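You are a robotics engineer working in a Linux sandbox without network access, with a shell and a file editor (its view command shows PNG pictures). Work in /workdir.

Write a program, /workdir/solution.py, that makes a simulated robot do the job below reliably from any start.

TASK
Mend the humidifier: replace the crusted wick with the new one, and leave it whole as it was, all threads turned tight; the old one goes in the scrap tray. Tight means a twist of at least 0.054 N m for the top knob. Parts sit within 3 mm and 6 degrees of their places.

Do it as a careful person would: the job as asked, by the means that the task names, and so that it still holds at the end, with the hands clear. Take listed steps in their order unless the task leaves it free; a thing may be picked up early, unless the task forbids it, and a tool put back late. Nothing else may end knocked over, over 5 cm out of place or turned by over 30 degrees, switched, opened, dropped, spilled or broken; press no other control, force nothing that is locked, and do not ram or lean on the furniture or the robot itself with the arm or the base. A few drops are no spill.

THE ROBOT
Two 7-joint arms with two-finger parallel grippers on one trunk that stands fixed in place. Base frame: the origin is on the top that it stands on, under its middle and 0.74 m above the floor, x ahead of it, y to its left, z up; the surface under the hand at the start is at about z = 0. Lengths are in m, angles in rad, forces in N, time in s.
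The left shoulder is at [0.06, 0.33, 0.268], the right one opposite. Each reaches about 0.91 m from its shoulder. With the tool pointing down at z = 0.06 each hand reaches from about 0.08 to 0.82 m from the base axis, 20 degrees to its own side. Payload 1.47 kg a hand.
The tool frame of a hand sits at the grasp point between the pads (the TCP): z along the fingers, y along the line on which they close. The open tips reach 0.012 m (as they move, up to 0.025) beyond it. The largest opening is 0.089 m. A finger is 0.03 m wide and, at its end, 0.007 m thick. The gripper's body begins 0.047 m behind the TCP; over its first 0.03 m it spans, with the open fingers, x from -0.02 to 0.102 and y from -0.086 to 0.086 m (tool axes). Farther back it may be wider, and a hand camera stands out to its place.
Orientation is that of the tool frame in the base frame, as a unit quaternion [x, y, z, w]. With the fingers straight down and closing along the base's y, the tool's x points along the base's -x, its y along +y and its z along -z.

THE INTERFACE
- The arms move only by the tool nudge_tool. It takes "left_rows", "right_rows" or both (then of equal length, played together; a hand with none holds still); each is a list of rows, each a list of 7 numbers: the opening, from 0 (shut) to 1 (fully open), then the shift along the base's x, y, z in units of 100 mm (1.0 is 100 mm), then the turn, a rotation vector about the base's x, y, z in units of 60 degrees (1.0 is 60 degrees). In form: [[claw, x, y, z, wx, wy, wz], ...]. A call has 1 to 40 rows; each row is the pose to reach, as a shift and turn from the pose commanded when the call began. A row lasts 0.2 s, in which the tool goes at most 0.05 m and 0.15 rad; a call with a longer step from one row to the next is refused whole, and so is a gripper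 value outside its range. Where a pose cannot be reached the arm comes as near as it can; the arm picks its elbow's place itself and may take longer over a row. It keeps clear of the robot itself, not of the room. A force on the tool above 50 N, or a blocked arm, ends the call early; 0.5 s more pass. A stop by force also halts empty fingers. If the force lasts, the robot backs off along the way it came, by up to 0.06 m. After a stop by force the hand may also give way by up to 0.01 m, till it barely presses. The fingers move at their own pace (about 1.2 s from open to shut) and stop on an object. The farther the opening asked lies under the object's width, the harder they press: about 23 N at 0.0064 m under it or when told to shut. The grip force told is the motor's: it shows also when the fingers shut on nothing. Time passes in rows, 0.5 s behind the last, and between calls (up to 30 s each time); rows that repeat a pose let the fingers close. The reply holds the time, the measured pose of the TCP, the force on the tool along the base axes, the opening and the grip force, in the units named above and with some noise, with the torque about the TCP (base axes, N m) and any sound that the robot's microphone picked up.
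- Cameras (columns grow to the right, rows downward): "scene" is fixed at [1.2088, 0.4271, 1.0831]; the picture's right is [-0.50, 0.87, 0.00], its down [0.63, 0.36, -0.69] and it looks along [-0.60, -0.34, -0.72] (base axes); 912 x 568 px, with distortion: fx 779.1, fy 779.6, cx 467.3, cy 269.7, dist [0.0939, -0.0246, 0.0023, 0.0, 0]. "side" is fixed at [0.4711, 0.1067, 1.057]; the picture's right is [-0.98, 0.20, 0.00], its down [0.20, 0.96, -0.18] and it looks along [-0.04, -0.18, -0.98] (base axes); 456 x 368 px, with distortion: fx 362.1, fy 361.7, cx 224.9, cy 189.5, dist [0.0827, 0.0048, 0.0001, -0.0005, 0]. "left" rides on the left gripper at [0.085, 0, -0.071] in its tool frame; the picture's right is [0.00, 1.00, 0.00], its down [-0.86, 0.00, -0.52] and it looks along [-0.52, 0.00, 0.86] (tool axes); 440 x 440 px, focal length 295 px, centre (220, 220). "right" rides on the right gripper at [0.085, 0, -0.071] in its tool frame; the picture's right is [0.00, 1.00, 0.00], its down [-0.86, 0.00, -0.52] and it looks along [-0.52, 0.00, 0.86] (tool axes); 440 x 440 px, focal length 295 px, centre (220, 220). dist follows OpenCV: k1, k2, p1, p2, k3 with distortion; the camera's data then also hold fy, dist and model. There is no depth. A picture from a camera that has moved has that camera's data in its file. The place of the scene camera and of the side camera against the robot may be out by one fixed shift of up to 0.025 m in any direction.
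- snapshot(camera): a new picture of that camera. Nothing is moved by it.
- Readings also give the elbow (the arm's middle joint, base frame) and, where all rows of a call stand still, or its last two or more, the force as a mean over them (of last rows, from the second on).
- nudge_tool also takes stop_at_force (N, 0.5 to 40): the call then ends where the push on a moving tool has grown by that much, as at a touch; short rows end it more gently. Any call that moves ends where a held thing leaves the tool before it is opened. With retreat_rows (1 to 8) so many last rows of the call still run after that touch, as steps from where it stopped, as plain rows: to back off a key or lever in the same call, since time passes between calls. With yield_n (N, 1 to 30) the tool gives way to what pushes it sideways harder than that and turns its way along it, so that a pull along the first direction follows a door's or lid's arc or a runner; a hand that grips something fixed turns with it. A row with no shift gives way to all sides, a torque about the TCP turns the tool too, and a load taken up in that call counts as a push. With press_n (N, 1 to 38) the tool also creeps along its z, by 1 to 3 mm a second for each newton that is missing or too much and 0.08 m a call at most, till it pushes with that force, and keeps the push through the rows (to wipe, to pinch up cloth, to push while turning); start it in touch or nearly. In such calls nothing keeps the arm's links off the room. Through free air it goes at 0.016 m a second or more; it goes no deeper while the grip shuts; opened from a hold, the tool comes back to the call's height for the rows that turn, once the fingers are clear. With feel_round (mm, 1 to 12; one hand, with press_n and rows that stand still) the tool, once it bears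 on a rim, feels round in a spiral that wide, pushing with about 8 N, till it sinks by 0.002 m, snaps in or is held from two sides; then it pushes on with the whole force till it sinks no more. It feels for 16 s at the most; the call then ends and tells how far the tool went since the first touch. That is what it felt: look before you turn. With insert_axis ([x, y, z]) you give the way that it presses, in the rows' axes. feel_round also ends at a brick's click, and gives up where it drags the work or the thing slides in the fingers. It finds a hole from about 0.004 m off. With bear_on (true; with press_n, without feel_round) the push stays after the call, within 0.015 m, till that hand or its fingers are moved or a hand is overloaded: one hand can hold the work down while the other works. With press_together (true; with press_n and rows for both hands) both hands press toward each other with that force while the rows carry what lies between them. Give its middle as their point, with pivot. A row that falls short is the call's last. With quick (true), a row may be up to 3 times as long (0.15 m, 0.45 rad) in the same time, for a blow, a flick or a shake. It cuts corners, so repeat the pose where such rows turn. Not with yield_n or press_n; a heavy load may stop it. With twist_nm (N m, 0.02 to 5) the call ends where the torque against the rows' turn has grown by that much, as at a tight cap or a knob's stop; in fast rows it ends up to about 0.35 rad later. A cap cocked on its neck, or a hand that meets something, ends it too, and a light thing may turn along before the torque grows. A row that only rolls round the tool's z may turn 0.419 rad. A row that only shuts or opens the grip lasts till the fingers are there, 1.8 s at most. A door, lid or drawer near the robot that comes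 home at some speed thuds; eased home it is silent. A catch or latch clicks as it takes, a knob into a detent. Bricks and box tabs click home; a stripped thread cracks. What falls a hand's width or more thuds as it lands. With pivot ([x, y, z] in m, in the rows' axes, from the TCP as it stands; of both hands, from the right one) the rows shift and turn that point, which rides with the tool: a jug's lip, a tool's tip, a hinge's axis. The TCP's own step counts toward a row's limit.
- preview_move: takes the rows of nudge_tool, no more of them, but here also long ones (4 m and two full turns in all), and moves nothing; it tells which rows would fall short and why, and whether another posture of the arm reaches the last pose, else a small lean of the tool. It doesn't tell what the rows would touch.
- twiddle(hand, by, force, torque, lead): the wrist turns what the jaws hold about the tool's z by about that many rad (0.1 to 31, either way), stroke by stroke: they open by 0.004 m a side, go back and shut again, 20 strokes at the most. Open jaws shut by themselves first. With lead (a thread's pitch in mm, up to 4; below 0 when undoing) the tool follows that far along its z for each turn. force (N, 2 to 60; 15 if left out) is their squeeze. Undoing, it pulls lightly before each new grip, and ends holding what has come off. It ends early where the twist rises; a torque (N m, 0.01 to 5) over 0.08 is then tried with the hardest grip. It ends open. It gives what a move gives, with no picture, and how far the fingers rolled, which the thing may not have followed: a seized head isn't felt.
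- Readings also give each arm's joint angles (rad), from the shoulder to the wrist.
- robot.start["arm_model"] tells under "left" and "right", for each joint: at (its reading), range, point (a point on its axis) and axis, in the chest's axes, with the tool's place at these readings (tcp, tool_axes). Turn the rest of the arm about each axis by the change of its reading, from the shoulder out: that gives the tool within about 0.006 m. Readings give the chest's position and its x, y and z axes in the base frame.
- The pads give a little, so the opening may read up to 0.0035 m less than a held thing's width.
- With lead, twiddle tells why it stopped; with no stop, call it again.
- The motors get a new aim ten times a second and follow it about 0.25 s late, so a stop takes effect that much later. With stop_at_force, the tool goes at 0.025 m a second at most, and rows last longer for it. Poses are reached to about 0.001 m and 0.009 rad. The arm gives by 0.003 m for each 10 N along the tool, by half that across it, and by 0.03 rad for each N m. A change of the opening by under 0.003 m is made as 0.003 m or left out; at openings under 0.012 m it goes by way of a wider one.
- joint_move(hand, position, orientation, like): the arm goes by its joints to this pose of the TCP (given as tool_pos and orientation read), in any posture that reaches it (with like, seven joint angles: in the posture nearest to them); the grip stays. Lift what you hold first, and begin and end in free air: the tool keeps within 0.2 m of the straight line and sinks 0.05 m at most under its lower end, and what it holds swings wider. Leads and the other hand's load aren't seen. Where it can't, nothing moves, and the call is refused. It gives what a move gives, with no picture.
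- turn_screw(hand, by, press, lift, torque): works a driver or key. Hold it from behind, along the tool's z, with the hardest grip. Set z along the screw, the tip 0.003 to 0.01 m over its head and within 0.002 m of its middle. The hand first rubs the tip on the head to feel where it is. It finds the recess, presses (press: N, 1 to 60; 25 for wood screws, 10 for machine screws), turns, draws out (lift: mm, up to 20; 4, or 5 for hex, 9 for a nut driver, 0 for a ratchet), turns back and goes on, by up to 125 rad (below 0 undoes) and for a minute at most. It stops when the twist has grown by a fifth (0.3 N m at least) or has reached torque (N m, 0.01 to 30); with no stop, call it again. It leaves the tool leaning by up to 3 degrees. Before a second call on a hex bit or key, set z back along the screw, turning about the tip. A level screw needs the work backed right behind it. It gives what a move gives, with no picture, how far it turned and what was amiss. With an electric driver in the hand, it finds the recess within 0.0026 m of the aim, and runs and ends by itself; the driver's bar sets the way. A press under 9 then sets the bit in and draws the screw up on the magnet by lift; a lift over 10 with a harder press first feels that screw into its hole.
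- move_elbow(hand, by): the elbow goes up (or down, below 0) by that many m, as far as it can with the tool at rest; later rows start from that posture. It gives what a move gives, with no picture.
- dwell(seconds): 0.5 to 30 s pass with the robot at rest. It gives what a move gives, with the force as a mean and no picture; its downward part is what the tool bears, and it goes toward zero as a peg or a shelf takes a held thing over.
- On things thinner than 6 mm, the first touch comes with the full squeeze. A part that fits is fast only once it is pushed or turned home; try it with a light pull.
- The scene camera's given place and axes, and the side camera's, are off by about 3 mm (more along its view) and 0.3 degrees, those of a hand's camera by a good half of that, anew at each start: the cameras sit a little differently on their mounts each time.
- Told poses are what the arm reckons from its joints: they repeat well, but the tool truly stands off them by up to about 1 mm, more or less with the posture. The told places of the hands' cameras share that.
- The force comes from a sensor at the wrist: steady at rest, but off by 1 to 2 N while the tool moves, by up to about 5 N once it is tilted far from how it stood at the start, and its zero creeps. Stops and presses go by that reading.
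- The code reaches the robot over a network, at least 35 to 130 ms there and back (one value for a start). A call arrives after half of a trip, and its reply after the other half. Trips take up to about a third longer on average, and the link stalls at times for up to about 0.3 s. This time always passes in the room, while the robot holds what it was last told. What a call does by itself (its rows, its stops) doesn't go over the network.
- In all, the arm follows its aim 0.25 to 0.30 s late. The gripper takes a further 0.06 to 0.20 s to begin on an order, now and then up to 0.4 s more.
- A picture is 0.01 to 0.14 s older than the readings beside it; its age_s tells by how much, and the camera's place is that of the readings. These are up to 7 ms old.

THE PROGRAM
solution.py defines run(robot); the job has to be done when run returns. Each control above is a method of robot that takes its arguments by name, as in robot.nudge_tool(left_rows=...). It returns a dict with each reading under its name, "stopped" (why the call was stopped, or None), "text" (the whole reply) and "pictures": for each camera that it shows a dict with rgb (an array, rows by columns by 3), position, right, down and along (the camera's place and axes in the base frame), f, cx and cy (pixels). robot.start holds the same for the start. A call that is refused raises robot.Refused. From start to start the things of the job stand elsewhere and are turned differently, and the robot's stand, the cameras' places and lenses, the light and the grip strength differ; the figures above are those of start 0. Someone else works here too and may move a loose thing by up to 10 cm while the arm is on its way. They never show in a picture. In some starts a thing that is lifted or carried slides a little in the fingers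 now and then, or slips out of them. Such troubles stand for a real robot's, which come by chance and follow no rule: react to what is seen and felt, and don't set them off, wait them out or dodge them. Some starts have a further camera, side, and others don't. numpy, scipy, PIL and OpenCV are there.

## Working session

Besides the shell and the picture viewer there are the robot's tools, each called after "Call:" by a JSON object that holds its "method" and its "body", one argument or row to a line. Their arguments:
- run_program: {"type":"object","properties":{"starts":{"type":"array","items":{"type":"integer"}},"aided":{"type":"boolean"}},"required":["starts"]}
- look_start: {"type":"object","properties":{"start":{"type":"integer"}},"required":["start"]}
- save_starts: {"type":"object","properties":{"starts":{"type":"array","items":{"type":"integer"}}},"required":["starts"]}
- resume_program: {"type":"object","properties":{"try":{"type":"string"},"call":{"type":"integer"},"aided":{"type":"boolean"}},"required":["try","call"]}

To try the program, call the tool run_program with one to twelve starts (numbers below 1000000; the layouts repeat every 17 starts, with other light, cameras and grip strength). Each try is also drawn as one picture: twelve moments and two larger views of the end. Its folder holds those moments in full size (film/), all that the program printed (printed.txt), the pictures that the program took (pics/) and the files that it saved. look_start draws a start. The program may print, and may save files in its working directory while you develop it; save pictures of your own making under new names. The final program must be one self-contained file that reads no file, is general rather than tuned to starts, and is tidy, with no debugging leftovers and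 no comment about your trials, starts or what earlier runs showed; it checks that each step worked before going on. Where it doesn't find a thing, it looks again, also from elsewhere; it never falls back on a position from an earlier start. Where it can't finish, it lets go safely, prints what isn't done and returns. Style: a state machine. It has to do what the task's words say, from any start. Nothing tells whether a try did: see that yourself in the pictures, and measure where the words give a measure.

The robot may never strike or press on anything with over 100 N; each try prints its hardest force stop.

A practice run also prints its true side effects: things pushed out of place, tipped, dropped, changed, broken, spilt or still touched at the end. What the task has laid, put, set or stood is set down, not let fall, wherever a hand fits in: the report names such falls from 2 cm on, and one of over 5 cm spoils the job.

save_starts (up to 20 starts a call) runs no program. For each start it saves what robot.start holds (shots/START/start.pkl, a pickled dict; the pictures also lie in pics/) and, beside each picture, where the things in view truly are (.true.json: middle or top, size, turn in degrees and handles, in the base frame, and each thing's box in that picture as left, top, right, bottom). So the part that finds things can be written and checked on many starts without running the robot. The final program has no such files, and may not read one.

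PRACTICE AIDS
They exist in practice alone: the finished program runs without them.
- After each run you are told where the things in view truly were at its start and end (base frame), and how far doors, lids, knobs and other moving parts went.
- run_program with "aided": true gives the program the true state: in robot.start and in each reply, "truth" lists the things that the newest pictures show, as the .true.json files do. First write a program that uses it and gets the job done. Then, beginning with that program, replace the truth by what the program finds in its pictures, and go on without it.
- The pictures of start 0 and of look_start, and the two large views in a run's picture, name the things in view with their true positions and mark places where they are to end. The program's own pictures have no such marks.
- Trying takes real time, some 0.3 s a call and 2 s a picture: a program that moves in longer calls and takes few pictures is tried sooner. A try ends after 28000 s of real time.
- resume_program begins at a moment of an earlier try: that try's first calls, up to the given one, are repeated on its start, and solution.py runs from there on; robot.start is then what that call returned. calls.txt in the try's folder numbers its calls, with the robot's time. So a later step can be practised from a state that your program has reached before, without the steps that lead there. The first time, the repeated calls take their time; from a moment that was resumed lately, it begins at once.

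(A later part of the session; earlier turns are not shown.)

```bash
cd /workdir && cat src/vision.py src/parts.py
```

```text
"""Replaces the crusted wick of a humidifier.

One arm, the one away from the leaflet, unscrews the knob, lifts the parts off the rod one by one and parks
them, sets the old wick in the scrap tray, threads the new wick and the parts back on, and tightens the knob.
Things are found by fitting their outlines to the hand camera's pictures, before every grasp and insertion.
"""
from dataclasses import dataclass
from functools import lru_cache
from itertools import chain

import cv2
import numpy as np
from scipy.spatial.transform import Rotation

UP = np.array([0.0, 0.0, 1.0])
EYE = np.eye(3)


class Stuck(Exception):
    """The job can't go on."""


class Slipped(Exception):
    """The part is no longer in the hand."""


class Lost(Exception):
    """A part doesn't stand anywhere near its place."""

    def __init__(self, part):
        super().__init__(f"the {part.name} is not to be seen")
        self.part = part


class Moved(Exception):
    """Something isn't where the plan had it, so the step is to be planned again."""


# ---------------------------------------------------------------- geometry

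def turn(vector):
    return Rotation.from_rotvec(vector).as_matrix()


def rotvec(matrix):
    return Rotation.from_matrix(matrix).as_rotvec()


def unit(v):
    return v / (np.linalg.norm(v, axis=-1, keepdims=True) + 1e-12)


def wrap(angle, period=2 * np.pi):
    return (angle + period / 2) % period - period / 2


def heading(angle):
    return np.stack([np.cos(angle), np.sin(angle), np.zeros_like(angle)], -1)


def apart(a, b):
    """The level distance between points."""
    return np.linalg.norm(a[..., :2] - b[..., :2], axis=-1)


def lattice(xs, ys, z=0.0):
    x, y = np.meshgrid(xs, ys, indexing="ij")
    return np.stack([x, y, np.full_like(x, z)], -1)


class Pose:
    """A place and its axes; for a part, the middle of its foot with z along its hole."""

    def __init__(self, position, axes=EYE):
        self.position, self.axes = np.array(position, float), axes

    def to_world(self, points):
        return points @ self.axes.T + self.position

    def to_local(self, points):
        return (points - self.position) @ self.axes

    def shifted(self, shift):
        return Pose(self.position + shift, self.axes)

    def at_height(self, z):
        return Pose([*self.position[:2], z], self.axes)

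    def turned(self, vector, about):
        rotation = turn(vector)
        return Pose(about + rotation @ (self.position - about), rotation @ self.axes)

    def then(self, other):
        return Pose(self.to_world(other.position), self.axes @ other.axes)

    def inverse(self):
        return Pose(-self.position @ self.axes, self.axes.T)

    @property
    def lean(self):
        return np.arccos(np.clip(self.axes[2, 2], -1, 1))


def upright(pose):
    """The pose with its z straight up, turned about it as before."""
    return Pose(pose.position, turn(UP * np.arctan2(pose.axes[1, 0], pose.axes[0, 0])))


# ---------------------------------------------------------------- pictures

class View:
    """A picture, the pose of its camera (x right, y down, z along) and the pixels that are to be ignored."""

    def __init__(self, picture, camera=None, hidden=None, mat_tone=None):
        if camera is None:
            axes = np.column_stack([picture["right"], picture["down"], picture["along"]])
            camera = Pose(picture["position"], Rotation.from_matrix(axes).as_matrix())
        self.camera, self.mat_tone = camera, mat_tone
        self.smooth = cv2.GaussianBlur(picture["rgb"].astype(np.float32), (0, 0), 0.7)
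        self.height, self.width = self.smooth.shape[:2]
        self.hidden = np.zeros((self.height, self.width), bool) if hidden is None else hidden
        self.focal = np.array([picture["f"], picture.get("fy", picture["f"])], float)
        self.centre = np.array([picture["cx"], picture["cy"]], float) - 0.5
        self.dist = np.array(picture.get("dist", np.zeros(5)), float)
        level = cv2.GaussianBlur(np.sqrt(self.smooth + 10), (0, 0), 0.8)
        dx, dy = cv2.Sobel(level, -1, 1, 0, ksize=1), cv2.Sobel(level, -1, 0, 1, ksize=1)
        self.slopes = np.dstack([(dx * dx).sum(2), (dx * dy).sum(2), (dy * dy).sum(2)])

    def project(self, points):
        local = self.camera.to_local(points)
        xy = local[..., :2] / np.maximum(local[..., 2:], 1e-5)
        if self.dist.any():
            k1, k2, p1, p2, k3 = self.dist
            x, y = xy[..., 0], xy[..., 1]
            r2 = np.minimum(x * x + y * y, 1.5)
            gain = 1 + r2 * (k1 + r2 * (k2 + r2 * k3))
            xy = np.stack([x * gain + 2 * p1 * x * y + p2 * (r2 + 2 * x * x),
                           y * gain + 2 * p2 * x * y + p1 * (r2 + 2 * y * y)], -1)
        return np.clip(xy * self.focal + self.centre, -9000, 9000)

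    def shows(self, pixels):
        col, row = np.rint(pixels[..., 0]).astype(int), np.rint(pixels[..., 1]).astype(int)
        inside = (col >= 3) & (col < self.width - 3) & (row >= 3) & (row < self.height - 3)
        return inside & ~self.hidden[np.clip(row, 0, self.height - 1), np.clip(col, 0, self.width - 1)]

    def hide(self, points):
        """Ignores the pixels that the hull of these points covers."""
        mask = np.zeros(self.hidden.shape, np.uint8)
        cv2.fillConvexPoly(mask, cv2.convexHull(np.rint(self.project(points)).astype(np.int32)), 1)
        self.hidden = self.hidden | (cv2.dilate(mask, np.ones((7, 7), np.uint8)) > 0)

    @staticmethod
    def sample(image, pixels):
        flat = pixels.reshape(-1, 2).astype(np.float32)
        count = len(flat)
        flat = np.pad(flat, ((0, 1024 - count % 1024), (0, 0))).reshape(-1, 1024, 2)
        values = cv2.remap(image, flat, None, cv2.INTER_LINEAR, borderMode=cv2.BORDER_REPLICATE)
        return values.reshape((-1,) + image.shape[2:])[:count].reshape(pixels.shape[:-1] + image.shape[2:])

    def tones(self, pixels):
        """Redness, blueness and brightness as logarithms, so that light and colour cast only add to them."""
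        red, green, blue = np.moveaxis(np.log(self.sample(self.smooth, pixels) + 6), -1, 0)
        return np.stack([red - green, blue - green, (red + green + blue) / 3], -1)

    def likeness(self, points, colour):
        """How like the colour (0 to 1) the picture is at each point, and whether the point shows."""
        pixels = self.project(points)
        middle, spread = colour
        off = (self.tones(pixels) - self.mat_tone - middle) / spread
        shown = self.shows(pixels)
        return np.exp(-0.5 * (off ** 2).sum(-1)) * shown, shown

    def normals(self, points, tangents):
        pixels = self.project(points)
        along = unit(self.project(points + 1e-4 * tangents) - pixels)
        return pixels, np.column_stack([-along[:, 1], along[:, 0]])

    def edge_match(self, pixels, normals):
        """How well each set of pixels (last axes: point, xy) lies on edges with these normals."""
        (nx, ny), slopes = normals.T, self.sample(self.slopes, pixels)
        across = slopes[..., 0] * nx * nx + 2 * slopes[..., 1] * nx * ny + slopes[..., 2] * ny * ny
        along = slopes[..., 0] + slopes[..., 2] - across
        strength = np.sqrt(np.maximum(across - 6 * along, 0)) * self.shows(pixels)
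        return (strength / (strength + 0.6)).mean(-1)

    def best_shift(self, pixels, normals, reach):
        """The shift (px) that lays an outline best on the edges, and how well it does."""
        steps = np.arange(-reach, reach + 0.1, 1.5)
        shifts = lattice(steps, steps)[..., :2].reshape(-1, 2)
        every = len(pixels) // 200 + 1
        score = self.edge_match(pixels[::every] + shifts[:, None], normals[::every])
        score *= 1 - 0.1 * (shifts ** 2).sum(1) / reach ** 2
        return shifts[score.argmax()], score.max()

    def edges_near(self, pixels, normals, reach):
        """The offset (px) along each normal to the likeliest colour edge, and that edge's strength."""
        steps = np.arange(-reach - 1.5, reach + 1.51, 0.5)
        across = np.column_stack([normals[:, 1], -normals[:, 0]])
        line = pixels[:, None] + steps[None, :, None] * normals[:, None]
        colour = sum(self.sample(self.smooth, line + k * across[:, None]) for k in (-1, 0, 1)) / 3
        level = np.sqrt(colour + 10)
        slope = np.linalg.norm(level[:, 2:] - level[:, :-2], axis=2)
        plain = np.linalg.norm(colour[:, 2:] - colour[:, :-2], axis=2)
        peak = (plain[:, 1:-1] >= plain[:, :-2]) & (plain[:, 1:-1] > plain[:, 2:])
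        where = steps[2:-2]
        merit = np.sqrt(slope[:, 1:-1]) * peak * np.exp(-0.5 * (where / (0.8 * reach)) ** 2)
        best, rows = merit.argmax(1), np.arange(len(pixels))
        before, at, after = plain[rows, best], plain[rows, best + 1], plain[rows, best + 2]
        fine = 0.25 * (before - after) / np.minimum(before - 2 * at + after, -1e-6)
        return where[best] + np.clip(fine, -0.25, 0.25), slope[rows, best + 1] * peak[rows, best]


class Shape:
    """A solid of revolution about z, from closed anticlockwise (radius, height) profiles in mm.

    Blockers hide edges and show none of their own; wires are further edges, as points and tangents in m.
    """

    CELL = 0.00025

    def __init__(self, profiles, blockers=(), wires=None):
        self.profiles = [np.array(p, float) / 1000 for p in profiles]
        self.blockers = [np.array(p, float) / 1000 for p in blockers]
        self.wires = wires
        self.radius, self.height = np.vstack(self.profiles + self.blockers).max(0)
        self.solid = self.raster(self.profiles)
        self.cover = self.raster(self.profiles + self.blockers)

    def raster(self, profiles):
        grid = np.zeros((int(self.height / self.CELL) + 3, int(self.radius / self.CELL) + 3), np.uint8)
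        for profile in profiles:
            cv2.fillPoly(grid, [np.rint(profile / self.CELL).astype(np.int32)], 1)
        return cv2.erode(grid, np.ones((3, 3), np.uint8)) > 0

    def in_sight(self, points, eye, grid):
        rays = unit(eye - points)
        far = np.hypot(2 * self.radius, self.height)
        steps = np.concatenate([np.arange(0.0003, 0.012, 0.0006), np.arange(0.012, far, 0.0015)])
        march = points[:, None] + steps[None, :, None] * rays[:, None]
        col = np.rint(np.hypot(march[..., 0], march[..., 1]) / self.CELL).astype(int)
        row = np.rint(march[..., 2] / self.CELL).astype(int)
        inside = (row >= 0) & (row < grid.shape[0]) & (col < grid.shape[1])
        return ~(inside & grid[np.clip(row, 0, grid.shape[0] - 1), np.minimum(col, grid.shape[1] - 1)]).any(1)

    def outline(self, eye, spacing):
        """Points and tangents of the rims and silhouettes that show from `eye`, in the shape's own frame."""
        off_axis, bearing = np.hypot(eye[0], eye[1]) + 1e-9, np.arctan2(eye[1], eye[0])
        points, tangents = [], []
        for profile in self.profiles:
            sides = np.roll(profile, -1, 0) - profile
            outward = unit(np.column_stack([sides[:, 1], -sides[:, 0]]))
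            for i, (r, z) in enumerate(profile):
                if r > 0:
                    phi = np.linspace(0, 2 * np.pi, max(12, int(2 * np.pi * r / spacing)), endpoint=False)
                    lit = [n[0] * (off_axis * np.cos(phi) - r) + n[1] * (eye[2] - z) > 0
                           for n in (outward[i - 1], outward[i])]
                    sharp = outward[i - 1] @ outward[i] < 0.8
                    phi = phi[(lit[0] != lit[1]) | (lit[0] & sharp)] + bearing
                    points.append(r * heading(phi) + z * UP)
                    tangents.append(heading(phi + np.pi / 2))
                n = outward[i]
                cosine = (r * n[0] - n[1] * (eye[2] - z)) / (n[0] * off_axis) if n[0] > 0.05 else 2
                if abs(cosine) < 1:
                    count = int(np.linalg.norm(sides[i]) / spacing)
                    rz = profile[i] + np.outer((np.arange(count) + 0.5) / max(count, 1), sides[i])
                    for phi in bearing + np.arccos(cosine) * np.array([-1, 1]):
                        points.append(np.outer(rz[:, 0], heading(phi)) + np.outer(rz[:, 1], UP))
                        tangents.append(np.tile(unit(sides[i, 0] * heading(phi) + sides[i, 1] * UP), (count, 1)))
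        points, tangents = np.vstack(points), np.vstack(tangents)
        seen = self.in_sight(points, eye, self.cover)
        points, tangents = points[seen], tangents[seen]
        if self.wires is not None:
            every = max(1, int(spacing / 0.001))
            wire, along = self.wires[0][::every], self.wires[1][::every]
            seen = self.in_sight(wire, eye, self.solid)
            points, tangents = np.vstack([points, wire[seen]]), np.vstack([tangents, along[seen]])
        return points, tangents

    def outline_in(self, view, pose):
        """The edges that the view shows, some 3 pixels apart, in the shape's own frame."""
        eye = pose.to_local(view.camera.position)
        points, tangents = self.outline(eye, 3 * np.linalg.norm(eye - UP * self.height / 2) / view.focal[0])
        shown = view.shows(view.project(pose.to_world(points)))
        return points[shown], tangents[shown]

    def filling(self, count):
        """Points spread through the solid."""
        rows, cols = np.nonzero(self.solid)
        weights = np.cumsum(cols + 1.0)
        pick = np.searchsorted(weights, (np.arange(count) + 0.5) / count * weights[-1])
        return self.CELL * (cols[pick, None] * heading(2.4 * np.arange(count)) + rows[pick, None] * UP)

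    def hull(self):
        corners = np.vstack(self.profiles + self.blockers)
        ring = heading(np.linspace(0, 2 * np.pi, 24, endpoint=False))
        return (corners[:, :1, None] * ring + corners[:, 1:, None] * UP).reshape(-1, 3)


def fit(scene, spread, slack=9):
    """Finds the values for which `scene(values)`, a list of (view, shape, pose), lies on the pictures' edges.

    The values start at zero, are expected within `spread`, and the outlines within `slack` pixels.
    Returns the values and the share of the outlines that found an edge.
    """
    values, spread = np.zeros(len(spread)), np.array(spread)
    for reach in (4, 3, 2):
        marks = []
        for view, shape, pose in scene(values):
            points, tangents = shape.outline_in(view, pose)
            if len(points) < 12:
                return values, 0.0
            pixels, normals = view.normals(pose.to_world(points), tangents @ pose.axes.T)
            if slack:
                pixels = pixels + view.best_shift(pixels, normals, slack)[0]
            offset, strength = view.edges_near(pixels, normals, reach)
            marks.append((points, pixels + normals * offset[:, None], normals, strength))

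        def misses(trial):
            return np.concatenate([((view.project(pose.to_world(points)) - edges) * normals).sum(1)
                                   for (view, _, pose), (points, edges, normals, _) in zip(scene(trial), marks)])

        strength = np.concatenate([mark[3] for mark in marks])
        trust = np.clip(strength, 0, 0.8) * (strength > 0.2)
        miss = misses(values)
        slopes = np.column_stack([(misses(values + 0.01 * step) - miss) / 0.01 for step in np.diag(spread)])
        step = np.zeros(len(values))
        for scale in np.geomspace(40 if slack else reach, reach / 3, 7):
            weight = trust / (1 + ((miss + slopes @ step) / scale) ** 2) ** 2
            step = np.linalg.solve((slopes.T * weight) @ slopes + np.eye(len(values)),
                                   -(slopes.T * weight) @ miss - values / spread)
        values, slack = values + step * spread, 0
    return values, float(np.mean((np.abs(miss + slopes @ step) < 0.9) & (strength > 0.2)))


def fit_pose(view, shape, guess, shift, tilt=(0, 0, 0), axes=EYE, slack=9):
    """Refines a pose that may be off by `shift` (m) along and `tilt` (rad) about the given axes."""
    middle = guess.to_world(UP * shape.height / 2)

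    def pose(values):
        return guess.turned(axes @ values[3:], middle).shifted(axes @ values[:3])

    values, share = fit(lambda values: [(view, shape, pose(values))], np.add([*shift, *tilt], 1e-7), slack)
    return pose(values), share


def colour_peaks(view, colour, inner, outer, places, allowed, count=4):
    """The places of a lattice where the `inner` points have the colour and the `outer` ones lack it."""
    like, shown = view.likeness(places[:, :, None] + inner, colour)
    inside = like.sum(-1) / np.maximum(shown.sum(-1), 0.6 * len(inner))
    like, shown = view.likeness(places[:, :, None] + outer, colour)
    score = ((inside - like.sum(-1) / np.maximum(shown.sum(-1), 1)) * allowed).astype(np.float32)
    rows, cols = np.nonzero((score >= cv2.dilate(score, np.ones((7, 7), np.uint8))) & (score > 0.08))
    return places[rows, cols][np.argsort(-score[rows, cols])[:count]]


def slide_onto_edges(view, shape, guess, span):
    """The guess, shifted level by up to `span` (m) to where its outline lies best on the picture's edges."""
    points, tangents = shape.outline_in(view, guess)
    if len(points) < 12:
        return guess
    every = len(points) // 120 + 1
    points = guess.to_world(points[::every])
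    _, normals = view.normals(points, tangents[::every] @ guess.axes.T)
    steps = np.arange(-span, span, max(2 * np.linalg.norm(guess.position - view.camera.position) / view.focal[0],
                                       span / 22))
    shifts = lattice(steps, steps).reshape(-1, 3)
    return guess.shifted(shifts[view.edge_match(view.project(points + shifts[:, None]), normals).argmax()])


# ---------------------------------------------------------------- the things

def colour(middle, spread):
    """A colour as View.tones gives it, relative to the board's green mat."""
    return np.array(middle), np.array(spread)


MAT = colour((0, 0, 0), (0.04, 0.035, 0.5))
WOOD = colour((0.29, -0.17, 0.3), (0.045, 0.06, 0.4))
RED = colour((0.95, -0.05, 0), (0.25, 0.12, 0.6))
TEAL = colour((-0.45, 0.11, -0.2), (0.19, 0.06, 0.6))
WHITE = colour((0.135, 0.035, 0.5), (0.045, 0.045, 0.45))
GREY = colour((0.1, 0.1, 0.1), (0.04, 0.035, 0.45))
BLACK = colour((0.14, 0.07, -0.6), (0.055, 0.055, 0.5))
YELLOW = colour((0.29, -0.75, -0.1), (0.09, 0.25, 0.6))
BLUE = colour((-0.12, 0.48, -0.25), (0.14, 0.17, 0.6))
BROWN = colour((0.29, -0.26, -0.7), (0.09, 0.13, 0.55))


@dataclass(frozen=True, eq=False)
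class Part:
    name: str
    shape: Shape
    colour: tuple
    seat: float = 0.0       # its foot over the bowl's foot, when mounted
    width: float = 0.0      # where the fingers take it
    grip: float = 0.0       # the fingers' lowest corner over its foot
    tilts: tuple = ()       # the hand's leans (degrees) at which it clears the rod
    entry: float = 0.0      # where the rod enters it, over its foot


def tube(hole, radius, height):
    return [(hole, 0), (radius, 0), (radius, height), (hole, height)]


def flanged(hole, radius, thickness, hub, height):
    return [(hole, 0), (radius, 0), (radius, thickness), (hub, thickness), (hub, height), (hole, height)]


def fan_blades():
    """The straight edges of the seven pitched blades, as points 1 mm apart and their tangents."""
    points, tangents = [], []
    pitched = turn([0.386, 0, 0])
    for start, end in (((17.5, -5.2), (34, -9.5)), ((17.5, 5.2), (34, 9.5)), ((38.5, -6), (38.5, 6))):
        line = np.linspace([*start, 0], [*end, 0], int(np.linalg.norm(np.subtract(end, start)))) @ pitched.T
        for k in range(7):
            spun = (line + 5.6 * UP) @ turn(UP * k * 2 * np.pi / 7).T / 1000
            points.append(spun)
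            tangents.append(np.tile(unit(spun[-1] - spun[0]), (len(spun), 1)))
    return np.vstack(points), np.vstack(tangents)


ROD_TOP = 0.169
ROD = [(0, 30), (3.9, 30), (3.9, 168), (3, 169), (0, 169)]
BOWL = Part("bowl", Shape([[(0, 0), (60.7, 0), (62, 3), (62, 35.6), (57.8, 35.6), (57, 7.6), (0, 7.6)]]), TEAL)
OLD_WICK = Part("old wick", Shape([tube(9.8, 27, 59.5)]), BROWN, 0.008, 0.052, 0.038, (40,))
NEW_WICK = Part("new wick", OLD_WICK.shape, WHITE, 0.008, 0.052, 0.038, (40,))
RETAINER = Part("retainer", Shape([flanged(4.3, 29.1, 2.1, 10.7, 14.4)]), BLUE, 0.068, 0.0213, 0.0035, (40,))
FAN = Part("fan", Shape([tube(4.2, 15.8, 23.3)], [tube(15, 39, 11)], fan_blades()), BLACK, 0.083, 0.0312, 0.012, (40,))
SPACER = Part("spacer", Shape([tube(4.4, 10, 15.1)]), YELLOW, 0.107, 0.02, 0.0035, (0, 12, 25))
HOUSING = Part("housing", Shape([[(0, 5.7), (62, 5.7), (61.9, 28), (60.2, 46), (57.5, 64), (54.4, 80), (50, 94.7),
                                  (41.8, 96.7), (41.8, 94.7), (0, 94.7)],
                                 [(4.3, 92), (14, 92), (14, 109.4), (4.3, 109.4)]], [tube(54, 57, 5.7)]),
               WHITE, 0.030, 0.028, 0.099, (0, 12, 25), entry=0.094)
DEFLECTOR = Part("deflector", Shape([flanged(4, 40, 2.1, 11.8, 16)]), GREY, 0.140, 0.024, 0.005, (0, 12, 25))
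KNOB = Part("knob", Shape([[(0, 0), (13.8, 0), (13.8, 12.4), (11, 16.5), (0, 16.5)]]), TEAL, 0.158, 0.0277, 0.0035, (0,))
MOUNTED = (RETAINER, FAN, SPACER, HOUSING, DEFLECTOR, KNOB)

BOARD_TOP = 0.009
TRAY_FLOOR, TRAY_RIM = 0.013, 0.031
TRAY_HALF = np.array([0.065, 0.055, 0.0])


def seated(part, lower=0.0):
    """The part's profiles and blockers (mm) at its seat, over a foot that lies `lower` (m) above the bowl's."""
    lift = [0, part.seat - lower]
    return [[(p + lift) * 1000 for p in group] for group in (part.shape.profiles, part.shape.blockers)]


@lru_cache(maxsize=None)
def humidifier(stack):
    """The bowl and rod with these parts on; the loose-fitting inner parts only hide edges."""
    profiles, blockers = [ROD], []
    for part in (BOWL, *stack):
        solid, rest = seated(part)
        (profiles if part in (BOWL, HOUSING, DEFLECTOR, KNOB) else blockers).extend(solid)
        blockers.extend(rest)
    return Part("humidifier", Shape(profiles, blockers), WHITE if HOUSING in stack else TEAL)


@lru_cache(maxsize=None)
def colour_points(part):
    """Points that have the part's colour, and points just around it, in its own frame."""
    radius, height = part.shape.radius, part.shape.height
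    inner = part.shape.filling(40)
    if part.name == "humidifier":
        inner = inner[(inner[:, 2] > 0.036) == (part.colour is WHITE)]
        height = inner[:, 2].max()
    ring = (radius + 0.008) * heading(np.linspace(0, 2 * np.pi, 12, endpoint=False))
    return inner, np.vstack([ring, ring + UP * height])


@dataclass
class Sighting:
    pose: Pose
    edges: float
    tint: float

    @property
    def score(self):
        return self.edges * min(1.0, self.tint / 0.3)

    @property
    def sure(self):
        return self.edges > 0.8 or (self.edges > 0.5 and self.tint > 0.15)


def best_spin(view, shape, guess, slack):
    """The guess, turned about its own axis so that the fan's blades lie best on the picture."""
    def merit(pose):
        points, tangents = shape.outline_in(view, pose)
        if len(points) < 12:
            return 0.0
        return view.best_shift(*view.normals(pose.to_world(points), tangents @ pose.axes.T), slack)[1]

    return max((guess.then(Pose(np.zeros(3), turn(UP * k * 0.09))) for k in range(-5, 5)), key=merit)


def sight(view, part, guess, shift=(0.006, 0.006, 0.0007), tilt=(0.003, 0.003, 0), axes=EYE, slack=9):
    """Fits the part near the guess; by default it stands upright on a surface of known height."""
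    if part.shape.wires is not None:
        guess, tilt = best_spin(view, part.shape, guess, slack), (*tilt[:2], 0.1)
    pose, edges = fit_pose(view, part.shape, guess, shift, tilt, axes, slack)
    like, shown = view.likeness(pose.to_world(colour_points(part)[0]), part.colour)
    return Sighting(pose, edges, like.sum() / max(shown.sum(), 1) if shown.any() else edges)


def search(view, part, guess, span, allowed):
    """The best sighting of the part, standing as in the guess within `span` (m) of it; None if there is none."""
    steps = np.arange(-span, span, max(0.005, part.shape.radius / 5))
    places = lattice(steps, steps) + guess.position
    inner, outer = (points @ guess.axes.T for points in colour_points(part))
    found = []
    for place in colour_peaks(view, part.colour, inner, outer, places, allowed(places)):
        near = slide_onto_edges(view, part.shape, Pose(place, guess.axes), 0.8 * part.shape.radius + 0.006)
        found.append(sight(view, part, near, (0.008, 0.008, 0.003), slack=6))
    found = [seen for seen in found if seen.edges > 0.65 and seen.tint > 0.15 and allowed(seen.pose.position)]
    return max(found, key=lambda seen: seen.score, default=None)


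def search_all(views, *where):
    """Searches several views, and believes the sighting that most of them agree on."""
    found = [seen for seen in (search(view, *where) for view in views) if seen]
    return max(found, default=None, key=lambda seen: seen.score + sum(
        other.score for other in found if apart(other.pose.position, seen.pose.position) < 0.015))


def search_tray(views, around, span):
    """The scrap tray's pose from its red, within `span` (m) of a point; None if the views don't show it."""
    steps = np.arange(-span, span, 0.004)
    cells = lattice(steps, steps) + [*around[:2], TRAY_RIM - 0.006]
    red, other = np.zeros(cells.shape[:2]), np.zeros(cells.shape[:2])
    for view in views:
        like, shown = view.likeness(cells, RED)
        red, other = red + (like > 0.1), other + (shown & (like <= 0.1))
    votes = np.sign(2 * red - other).astype(np.float32)
    stencil = lattice(*[np.arange(-24, 25) * 0.004] * 2)
    best, pose = 0.45, None
    for yaw in np.radians(np.arange(-90, 90, 10)):
        beyond = (np.abs(stencil @ turn(UP * yaw)) - TRAY_HALF)[..., :2].max(-1)
        kernel = ((beyond < 0) * 1.0 - 0.5 * ((beyond >= 0) & (beyond < 0.012))) / np.sum(beyond < 0)
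        score = cv2.filter2D(votes, -1, kernel, borderType=cv2.BORDER_CONSTANT)
        i, j = np.unravel_index(score.argmax(), score.shape)
        if score[i, j] > best:
            best, pose = score[i, j], Pose([*cells[i, j, :2], TRAY_FLOOR], turn(UP * yaw))
    return pose


# ---------------------------------------------------------------- the bench

def mat_tone(view):
    """The mat's tone in this camera: the commonest greenish one in front of the robot."""
    pixels = view.project(lattice(np.arange(0.25, 0.75, 0.005), np.arange(-0.18, 0.18, 0.005), BOARD_TOP))
    tones = view.tones(pixels[view.shows(pixels)])
    tries = lattice(np.arange(-0.24, 0.07, 0.01), np.arange(-0.26, 0.07, 0.01))[..., :2].reshape(-1, 2)
    near = np.linalg.norm(tones[::3, None, :2] - tries, axis=2) < 0.025
    return np.median(tones[::3][near[:, near.sum(0).argmax()]], 0)


class Bench:
    """The board, the bare table beside it and the leaflet that stands on its other side."""

    CELL = 0.005
    RIM = 0.008
    LEAFLET_TOP = 0.27
    LEAFLET_SLOPE = 2.0

    def __init__(self, views):
        self.cells = lattice(np.arange(0, 1, self.CELL), np.arange(-0.5, 0.5, self.CELL))
        mat, _ = self.marked(views, self.cells + UP * BOARD_TOP, MAT)
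        count, labels, stats, _ = cv2.connectedComponentsWithStats(mat.astype(np.uint8))
        if count < 2:
            raise Stuck("the board is not to be seen")
        corners = self.cells[labels == 1 + stats[1:, cv2.CC_STAT_AREA].argmax()][:, :2]
        middle, sides, angle = cv2.minAreaRect(corners.astype(np.float32))
        yaw = wrap(np.radians(angle) + (np.pi / 2 if sides[1] > sides[0] else 0), np.pi)
        self.board = Pose([*middle, BOARD_TOP], turn(UP * yaw))
        self.half = np.array([max(sides), min(sides)]) / 2 + self.RIM
        wood, _ = self.marked(views, self.cells, WOOD)
        table = (wood | (self.beyond_board(self.cells) < 0.03)).astype(np.uint8)
        self.to_edge = cv2.distanceTransform(table, cv2.DIST_L2, 5) * self.CELL
        strips = {side: self.strip(side, views) for side in (1, -1)}
        self.free_side = min(strips, key=lambda side: strips[side][1].mean())
        self.leaflet = self.posts(*strips[-self.free_side])

    @staticmethod
    def marked(views, points, tone):
        """Where any of the views shows the colour at a lattice of points, and where any shows them at all."""
        likes, shown = zip(*(view.likeness(points, tone) for view in views))
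        found = cv2.medianBlur((np.max(likes, 0) > 0.12).astype(np.uint8), 5)
        return found > 0, np.any(shown, 0)

    def strip(self, side, views):
        """A lattice on the table beside a long edge of the board, and where something covers it."""
        along = np.arange(-self.half[0] - 0.1, self.half[0] + 0.2, self.CELL)
        out = side * (self.half[1] + np.arange(0.01, 0.17, self.CELL))
        points = self.board.to_world(lattice(along, out, -BOARD_TOP))
        wood, shown = self.marked(views, points, WOOD)
        return points, shown & ~wood

    def posts(self, points, covered):
        """The leaning leaflet as upright cylinders (x, y, radius, top)."""
        top = np.minimum(self.LEAFLET_SLOPE * self.CELL * np.cumsum(covered, 1), self.LEAFLET_TOP)
        posts = np.dstack([points[..., :2], np.full(top.shape, 0.008), top])[::4, ::4]
        return posts[covered[::4, ::4]]

    def beyond_board(self, points):
        return (np.abs(self.board.to_local(points))[..., :2] - self.half).max(-1)

    def on_board(self, points):
        return self.beyond_board(points) < 0

    def open_at(self, points):
        """Whether a thing could lie there: anywhere but in the leaflet."""
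        return self.free_side * self.board.to_local(points)[..., 1] > -self.half[1] - 0.03

    def surface(self, points):
        """The points, put down on the board or the table."""
        return points * [1, 1, 0] + UP * BOARD_TOP * self.on_board(points)[..., None]
```

```bash
cd /workdir && cat src/hand.py src/plan.py
```

```text
# ---------------------------------------------------------------- the hand

CAMERA = Pose([0.085, 0.0, -0.0705], np.array([[0.0, -0.856, -0.517], [1.0, 0.0, 0.0], [0.0, -0.517, 0.856]]))
FULL_OPENING = 0.089
ROW_TURN, ROW_ROLL = 0.14, 0.41


def tool_axes(azimuth, tilt=0.0):
    """Fingers down, leaning by `tilt` toward `azimuth`, with the camera behind them."""
    z = np.sin(tilt) * heading(azimuth) - np.cos(tilt) * UP
    y = heading(azimuth + np.pi / 2)
    return np.column_stack([np.cross(y, z), y, z])


def azimuth_of(tool):
    return np.arctan2(-tool.axes[0, 1], tool.axes[1, 1])


def tilt_of(tool):
    return np.pi - tool.lean


def tip_reach(opening):
    """How far the finger tips reach beyond the TCP: the links swing forward as they shut."""
    return np.sqrt(0.055 ** 2 - (0.0355 - (FULL_OPENING - opening) / 2) ** 2) - 0.030


def finger_mask(picture, opening):
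    """The pixels of a hand camera's picture that the hand itself may cover."""
    mask = np.zeros(picture["rgb"].shape[:2], np.uint8)
    pad, tip = opening / 2, tip_reach(opening)
    links = [[(0.016, pad, tip - 0.003), (0.016, pad + 0.007, tip - 0.003), (0.012, pad + 0.007, tip),
              (0.012, pad, tip), (0.016, pad, tip - 0.045), (0.016, pad + 0.010, tip - 0.045)],
             [(0.016, pad + 0.008, tip - 0.038), (0.016, pad + 0.020, tip - 0.038), (0.010, pad + 0.012, tip - 0.02),
              (0.016, pad + 0.003, tip - 0.05), (0.016, 0.012, -0.06), (0.016, 0.028, -0.06)],
             [(0.008, pad + 0.010, tip - 0.04), (0.008, pad + 0.040, tip - 0.055), (0.008, 0.065, -0.07),
              (0.008, 0.03, -0.07)]]
    for link in links:
        for side in (-1, 1):
            local = CAMERA.to_local(np.array([(sign * x, side * y, z) for x, y, z in link for sign in (-1, 1)]))
            pixels = picture["f"] * local[:, :2] / local[:, 2:] + [picture["cx"], picture["cy"]]
            cv2.fillConvexPoly(mask, cv2.convexHull(np.rint(pixels).astype(np.int32)), 1)
    mask[-18:] = 1
    return cv2.dilate(mask, cv2.getStructuringElement(cv2.MORPH_ELLIPSE, (13, 13))) > 0


@lru_cache(maxsize=None)
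def hand_spheres(opening):
    """The hand as spheres (x, y, z, radius) in the tool frame; the wrist link may stand on any side."""
    pad, tip = opening / 2, tip_reach(opening)
    half = [(x, pad + 0.004, tip - back, 0.007) for x in (-0.008, 0.008) for back in (0.007, 0.02, 0.033)]
    half += [(0, pad + 0.014, tip - 0.045, 0.016), (0, pad / 2 + 0.04, -0.055, 0.024), (0, 0.025, -0.085, 0.038),
             (0.09, 0.01, -0.08, 0.02), (0.065, 0.008, -0.11, 0.022)]
    middle = [(-0.04, 0, -0.1, 0.022), (0, 0, -0.13, 0.052), (0, 0, -0.18, 0.05), (0, 0, -0.23, 0.05)]
    wrist = [(0.076 * np.cos(a), 0.076 * np.sin(a), -0.247, 0.055) for a in np.arange(8) * np.pi / 4]
    return np.array(half + [(x, -y, z, r) for x, y, z, r in half] + middle + wrist)


def placed_spheres(tool, opening):
    spheres = hand_spheres(opening)
    return np.column_stack([tool.to_world(spheres[:, :3]), spheres[:, 3]])


def clearance(spheres, posts):
    """The least gap between spheres (x, y, z, radius) and upright cylinders (x, y, radius, top)."""
    beside = np.maximum(apart(spheres[:, None], posts) - posts[:, 2], 0)
    above = np.maximum(spheres[:, 2, None] - posts[:, 3], 0)
    return (np.hypot(beside, above) - spheres[:, 3, None]).min(initial=1.0)


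class Hand:
    """One arm: its readings, the pose it was last told (`aim`), its camera and its moves."""

    REACH = 0.64

    def __init__(self, robot, side):
        self.robot, self.side = robot, side
        self.sign = 1 if side == "left" else -1
        model = robot.start["arm_model"][side]
        self.shoulder = np.add(robot.start["chest position"], model["point"][1])
        self.roll_sign = np.sign(model["axis"][6][2])
        self.camera, self.mat_tone, self.claw, self.pressed = CAMERA, None, 1.0, False
        self.note(robot.start)
        self.aim = self.pose

    def note(self, reply):
        self.reply = reply
        self.pose = Pose(self.read("tool_pos"), Rotation.from_quat(self.read("orientation")).as_matrix())
        self.opening = float(self.read("opening"))

    def read(self, name):
        return np.array(self.reply[f"{self.side}_{name}"], float)

    def look(self, picture=None):
        picture = picture or self.robot.snapshot(camera=self.side)["pictures"][self.side]
        view = View(picture, self.pose.then(self.camera), finger_mask(picture, self.opening), self.mat_tone)
        if self.mat_tone is None:
            self.mat_tone = view.mat_tone = mat_tone(view)
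        return view

    def bearing(self, point):
        return np.arctan2(*(point - self.shoulder)[1::-1])

    def swing(self, tool):
        """The hand's azimuth against the arm's bearing; the wrist's range ends near 0 and near a full turn."""
        return self.sign * (azimuth_of(tool) - self.bearing(tool.position)) % (2 * np.pi)

    def azimuth_at(self, point, swing):
        return self.bearing(point) + self.sign * swing

    def spare(self, tool):
        """How much reach (m) the arm has left at this pose, outward or inward."""
        x, y, z = tool.to_local(self.shoulder) + 0.247 * UP
        span = np.hypot(np.hypot(x, y) - 0.076, z)
        return min(self.REACH - span, span - 0.16)

    def line(self, start, end, step):
        """Poses from start to end, one a row, turning the way that keeps the wrist in its range."""
        spin = self.sign * (self.swing(end) - self.swing(start))
        spin += wrap(self.bearing(end.position) - self.bearing(start.position))
        rest, shift = rotvec(turn(-UP * spin) @ end.axes @ start.axes.T), end.position - start.position
        count = int(np.ceil(max(np.linalg.norm(shift) / step, np.linalg.norm(UP * spin + rest) / ROW_TURN, 1)))
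        return [Pose(start.position + t * shift, turn(t * spin * UP) @ turn(t * rest) @ start.axes)
                for t in np.arange(1, count + 1) / count]

    def row(self, shift, rotation):
        return [self.claw, *(10 * shift).tolist(), *(rotation / np.radians(60)).tolist()]

    def rows(self, poses):
        return [self.row(p.position - self.aim.position, rotvec(p.axes @ self.aim.axes.T)) for p in poses]

    def nudge(self, rows, end, **options):
        """Plays the rows; returns why they stopped early, or None."""
        self.note(self.robot.nudge_tool(**{f"{self.side}_rows": rows}, **options))
        stopped = self.reply["stopped"]
        if stopped or self.pressed or "press_n" in options:
            end = end.at_height(self.pose.position[2])
        self.pressed = "press_n" in options
        astray = (np.linalg.norm(end.position - self.pose.position) > 0.003
                  or np.linalg.norm(rotvec(end.axes @ self.pose.axes.T)) > 0.02)
        self.aim = self.pose if astray or (stopped and "twist_nm" in options) else end
        return stopped

    def move(self, *legs, opening=None, **options):
        """Goes along legs of (pose, metres a row); returns why it stopped early, or None."""
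        if opening is not None:
            self.claw = min(opening / FULL_OPENING, 1.0)
        poses = []
        for end, step in legs:
            poses += self.line(poses[-1] if poses else self.aim, end, step)
        while poses:
            turned = [np.linalg.norm(rotvec(p.axes @ self.aim.axes.T)) > 2.8 for p in poses[:40]]
            count = turned.index(True) if any(turned) else len(turned)
            stopped = self.nudge(self.rows(poses[:count]), poses[count - 1], **options)
            if stopped:
                return stopped
            poses = poses[count:]
        return None

    def grip(self, opening):
        self.move((self.aim, 1), opening=opening)

    def roll(self, angle, rise=0.0, per_row=ROW_ROLL, about=None, opening=None, **options):
        """Turns the upright hand anticlockwise from above, about itself or a point; opens first if asked."""
        rows = []
        if opening is not None:
            self.claw = opening / FULL_OPENING
            rows.append(self.row(np.zeros(3), np.zeros(3)))
        about = self.aim.position if about is None else about
        count = int(np.ceil(abs(angle) / per_row)) or 1
        for t in np.arange(1, count + 1) / count:
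            end = self.aim.turned(UP * angle * t, about).shifted(UP * rise * t)
            rows.append(self.row(end.position - self.aim.position, UP * angle * t))
        return self.nudge(rows, end, **options)

    def roll_room(self, way, limit=2.4):
        """The roll (rad, anticlockwise from above) that is left to the wrist in this direction."""
        return way * limit - self.roll_sign * self.read("joint angles")[6]

    def reaches(self, *poses):
        """Asks the robot whether it can go through these poses from here."""
        return "every row is in reach" in self.robot.preview_move(**{f"{self.side}_rows": self.rows(poses)})

    def weight(self):
        """The downward pull (N) on the hand, at rest."""
        self.note(self.robot.dwell(seconds=0.5))
        return -self.read("wrist_force")[2]


# ---------------------------------------------------------------- planning

SWINGS = np.radians([45, 58, 35, 72, 88, 105, 125, 150, 25])
CRUISE = 0.197
SPARE_OPENING = 0.016


def open_for(part):
    return part.width + SPARE_OPENING


def intended_hold(part, degrees):
    """The part's pose in the tool frame when the hand takes it with this lean."""
    axes = tool_axes(0.0, np.radians(degrees))
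    corner = np.array([0.011 * degrees / 40 - 0.015, 0, part.grip])
    return Pose(corner - axes @ [0.015, 0, tip_reach(part.width)], axes).inverse()


def tool_for(hold, place, azimuth):
    """The tool pose, heading along `azimuth`, at which the held part stands upright on `place`."""
    tool = hold.inverse()
    return Pose(place, turn(UP * (azimuth - azimuth_of(tool)))).then(tool)


def post(part, pose):
    """An upright cylinder (x, y, radius, top) round the part."""
    hull = pose.to_world(part.shape.hull())
    middle = (hull.min(0) + hull.max(0)) / 2
    return [*middle[:2], apart(hull, middle).max(), hull[:, 2].max()]


class World:
    """Where everything is believed to be, and where the hand has room to work."""

    def __init__(self, hand, bench, base, tray, wick):
        self.hand, self.bench, self.base, self.tray = hand, bench, base, tray
        self.stack = (OLD_WICK, *MOUNTED)
        self.lying = {NEW_WICK: wick}
        self.knob_rise = 0.0

    def seat(self, part):
        return self.base.position * [1, 1, 0] + UP * (BOARD_TOP + part.seat)

    def in_tray(self, point):
        return (np.abs(self.tray.to_local(point)) < TRAY_HALF - 0.02)[:2].all()

    def floor(self, point):
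        """The height of what a thing would stand on there."""
        return TRAY_FLOOR if self.in_tray(point) else self.bench.surface(point)[2]

    def posts(self, *without):
        """Everything that the hand has to keep clear of, but for the things named."""
        posts = [post(part, pose) for part, pose in self.lying.items() if part not in without]
        if BOWL not in without:
            posts += [post(part, Pose(self.seat(part))) for part in (BOWL, *self.stack)]
            posts.append([*self.base.position[:2], 0.005, BOARD_TOP + ROD_TOP])
        if "tray" not in without:
            corners = self.tray.to_world(lattice([-0.03, 0.03], [-0.02, 0.02]).reshape(-1, 3))
            posts += [[x, y, 0.048, TRAY_RIM] for x, y, _ in corners]
        return np.vstack([np.reshape(posts, (-1, 4)), self.bench.leaflet])

    def stances(self, part, hold, place, posts, first=None, top=CRUISE):
        """Tool poses that have the part on `place` and can lift it to `top`, as (cost, pose), best first."""
        azimuths = ([] if first is None else [first]) + [self.hand.azimuth_at(place, swing) for swing in SWINGS]
        options = []
        for rank, azimuth in enumerate(azimuths):
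            tool = tool_for(hold, place, azimuth)
            spare = min(self.hand.spare(tool), self.hand.spare(tool.shifted(UP * (top - place[2]))))
            if spare > 0 and 0.3 < self.hand.swing(tool) < 3:
                gap = clearance(placed_spheres(tool, open_for(part)), posts)
                cost = 0.002 * rank + max(0, 0.025 - gap) + 0.5 * max(0, 0.02 - spare)
                if gap > 0.003:
                    options.append((cost - 0.02 * (azimuth is first), tool))
        return sorted(options, key=lambda option: option[0])

    def rod_tilts(self, part):
        """The leans with which the part can be taken off or put on the rod, best first."""
        options = {tilt: self.stances(part, intended_hold(part, tilt), self.seat(part), self.posts(BOWL, part))
                   for tilt in part.tilts}
        return sorted((tilt for tilt in options if options[tilt]), key=lambda tilt: options[tilt][0][0] + tilt * 4e-4)

    def needed_room(self, part):
        """The room that the hand will need for the wicks, as spheres."""
        jobs = [(self.seat(OLD_WICK), self.posts(BOWL, part)), (self.tray.position, self.posts("tray", part))]
        if NEW_WICK in self.lying:
            jobs.append((self.lying[NEW_WICK].position, self.posts(NEW_WICK, part)))
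        best = [self.stances(OLD_WICK, intended_hold(OLD_WICK, 40), *job)[:1] for job in jobs]
        return np.vstack([np.zeros((0, 4))] + [placed_spheres(tool, open_for(OLD_WICK)) for _, tool in sum(best, [])])

    def free_spot(self, part, holds, posts, room):
        """A place near the humidifier where the part can stand and be handled with each of these holds."""
        radius = part.shape.radius
        spots, to_edge = self.bench.surface(self.bench.cells[::3, ::3]), self.bench.to_edge[::3, ::3]
        flat = np.abs(self.bench.beyond_board(spots)) > radius + 0.014
        usable = flat & (self.bench.on_board(spots) | (to_edge > radius + 0.03)) & self.bench.open_at(spots)
        spots, to_edge = spots[usable], to_edge[usable]
        gap = (apart(spots[:, None], posts) - posts[:, 2]).min(1) - radius
        cost = apart(spots, self.base.position) + 2 * np.maximum(0, 0.05 - gap) + 2 * np.maximum(0, 0.12 - to_edge)
        order = [i for i in np.argsort(cost) if gap[i] > 0.018]
        for margin, limit in ((0.02, 0.008), (0.008, 0.02), (-1, 1)):
            for spot in spots[order]:
                if clearance(room, np.array([[*spot[:2], radius, spot[2] + part.shape.height]])) < margin:
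                    continue
                options = [self.stances(part, hold, spot, posts) for hold in holds]
                if all(options) and max(option[0][0] for option in options) < limit:
                    return spot, options[0][0][1]
        return None

    def parking_spot(self, part, holds):
        """A spot for the held part that leaves room for the parts still to come off."""
        posts, room = self.posts(part), self.needed_room(part)
        to_come = self.stack if OLD_WICK in self.stack else ()
        for other in (RETAINER, FAN, HOUSING):
            if other is part:
                break
            tilts = self.rod_tilts(other) if other in to_come else []
            found = tilts and self.free_spot(other, [intended_hold(other, tilts[0])], posts, room)
            if found:
                posts = np.vstack([posts, post(other, Pose(found[0]))])
                room = np.vstack([room, placed_spheres(found[1], open_for(other))])
        found = self.free_spot(part, holds, posts, room) or self.free_spot(part, holds, self.posts(part), room[:0])
        if not found:
            raise Stuck(f"there is no room to set the {part.name} down")
        return found[0]

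    def knob_spare(self, point):
        """The reach that the arm has left when it turns the knob of a humidifier standing there."""
        place = point * [1, 1, 0] + UP * CRUISE
        return self.hand.spare(tool_for(intended_hold(KNOB, 0), place, 0.0))

    def clear_way(self, goal):
        """The least gap to other things as the humidifier goes straight to the goal."""
        way, posts = np.linspace(self.base.position, goal, 8)[1:], self.posts(BOWL)
        return (apart(way[:, None], posts) - posts[:, 2]).min() - BOWL.shape.radius

    def work_spot(self):
        """The nearest place on the board where the arm can turn the knob with ease."""
        steps = np.arange(-0.2, 0.2, 0.01)
        spots = (lattice(steps, steps) + self.seat(BOWL)).reshape(-1, 3)
        spots = spots[self.bench.beyond_board(spots) < -BOWL.shape.radius - 0.012]
        options = [(apart(spot, self.base.position) + 3 * max(0, 0.04 - self.clear_way(spot)), tuple(spot))
                   for spot in spots if self.knob_spare(spot) > 0.03 and self.clear_way(spot) > 0.01]
        if not options:
            raise Stuck("the knob is out of reach")
        return np.array(min(options)[1])
```

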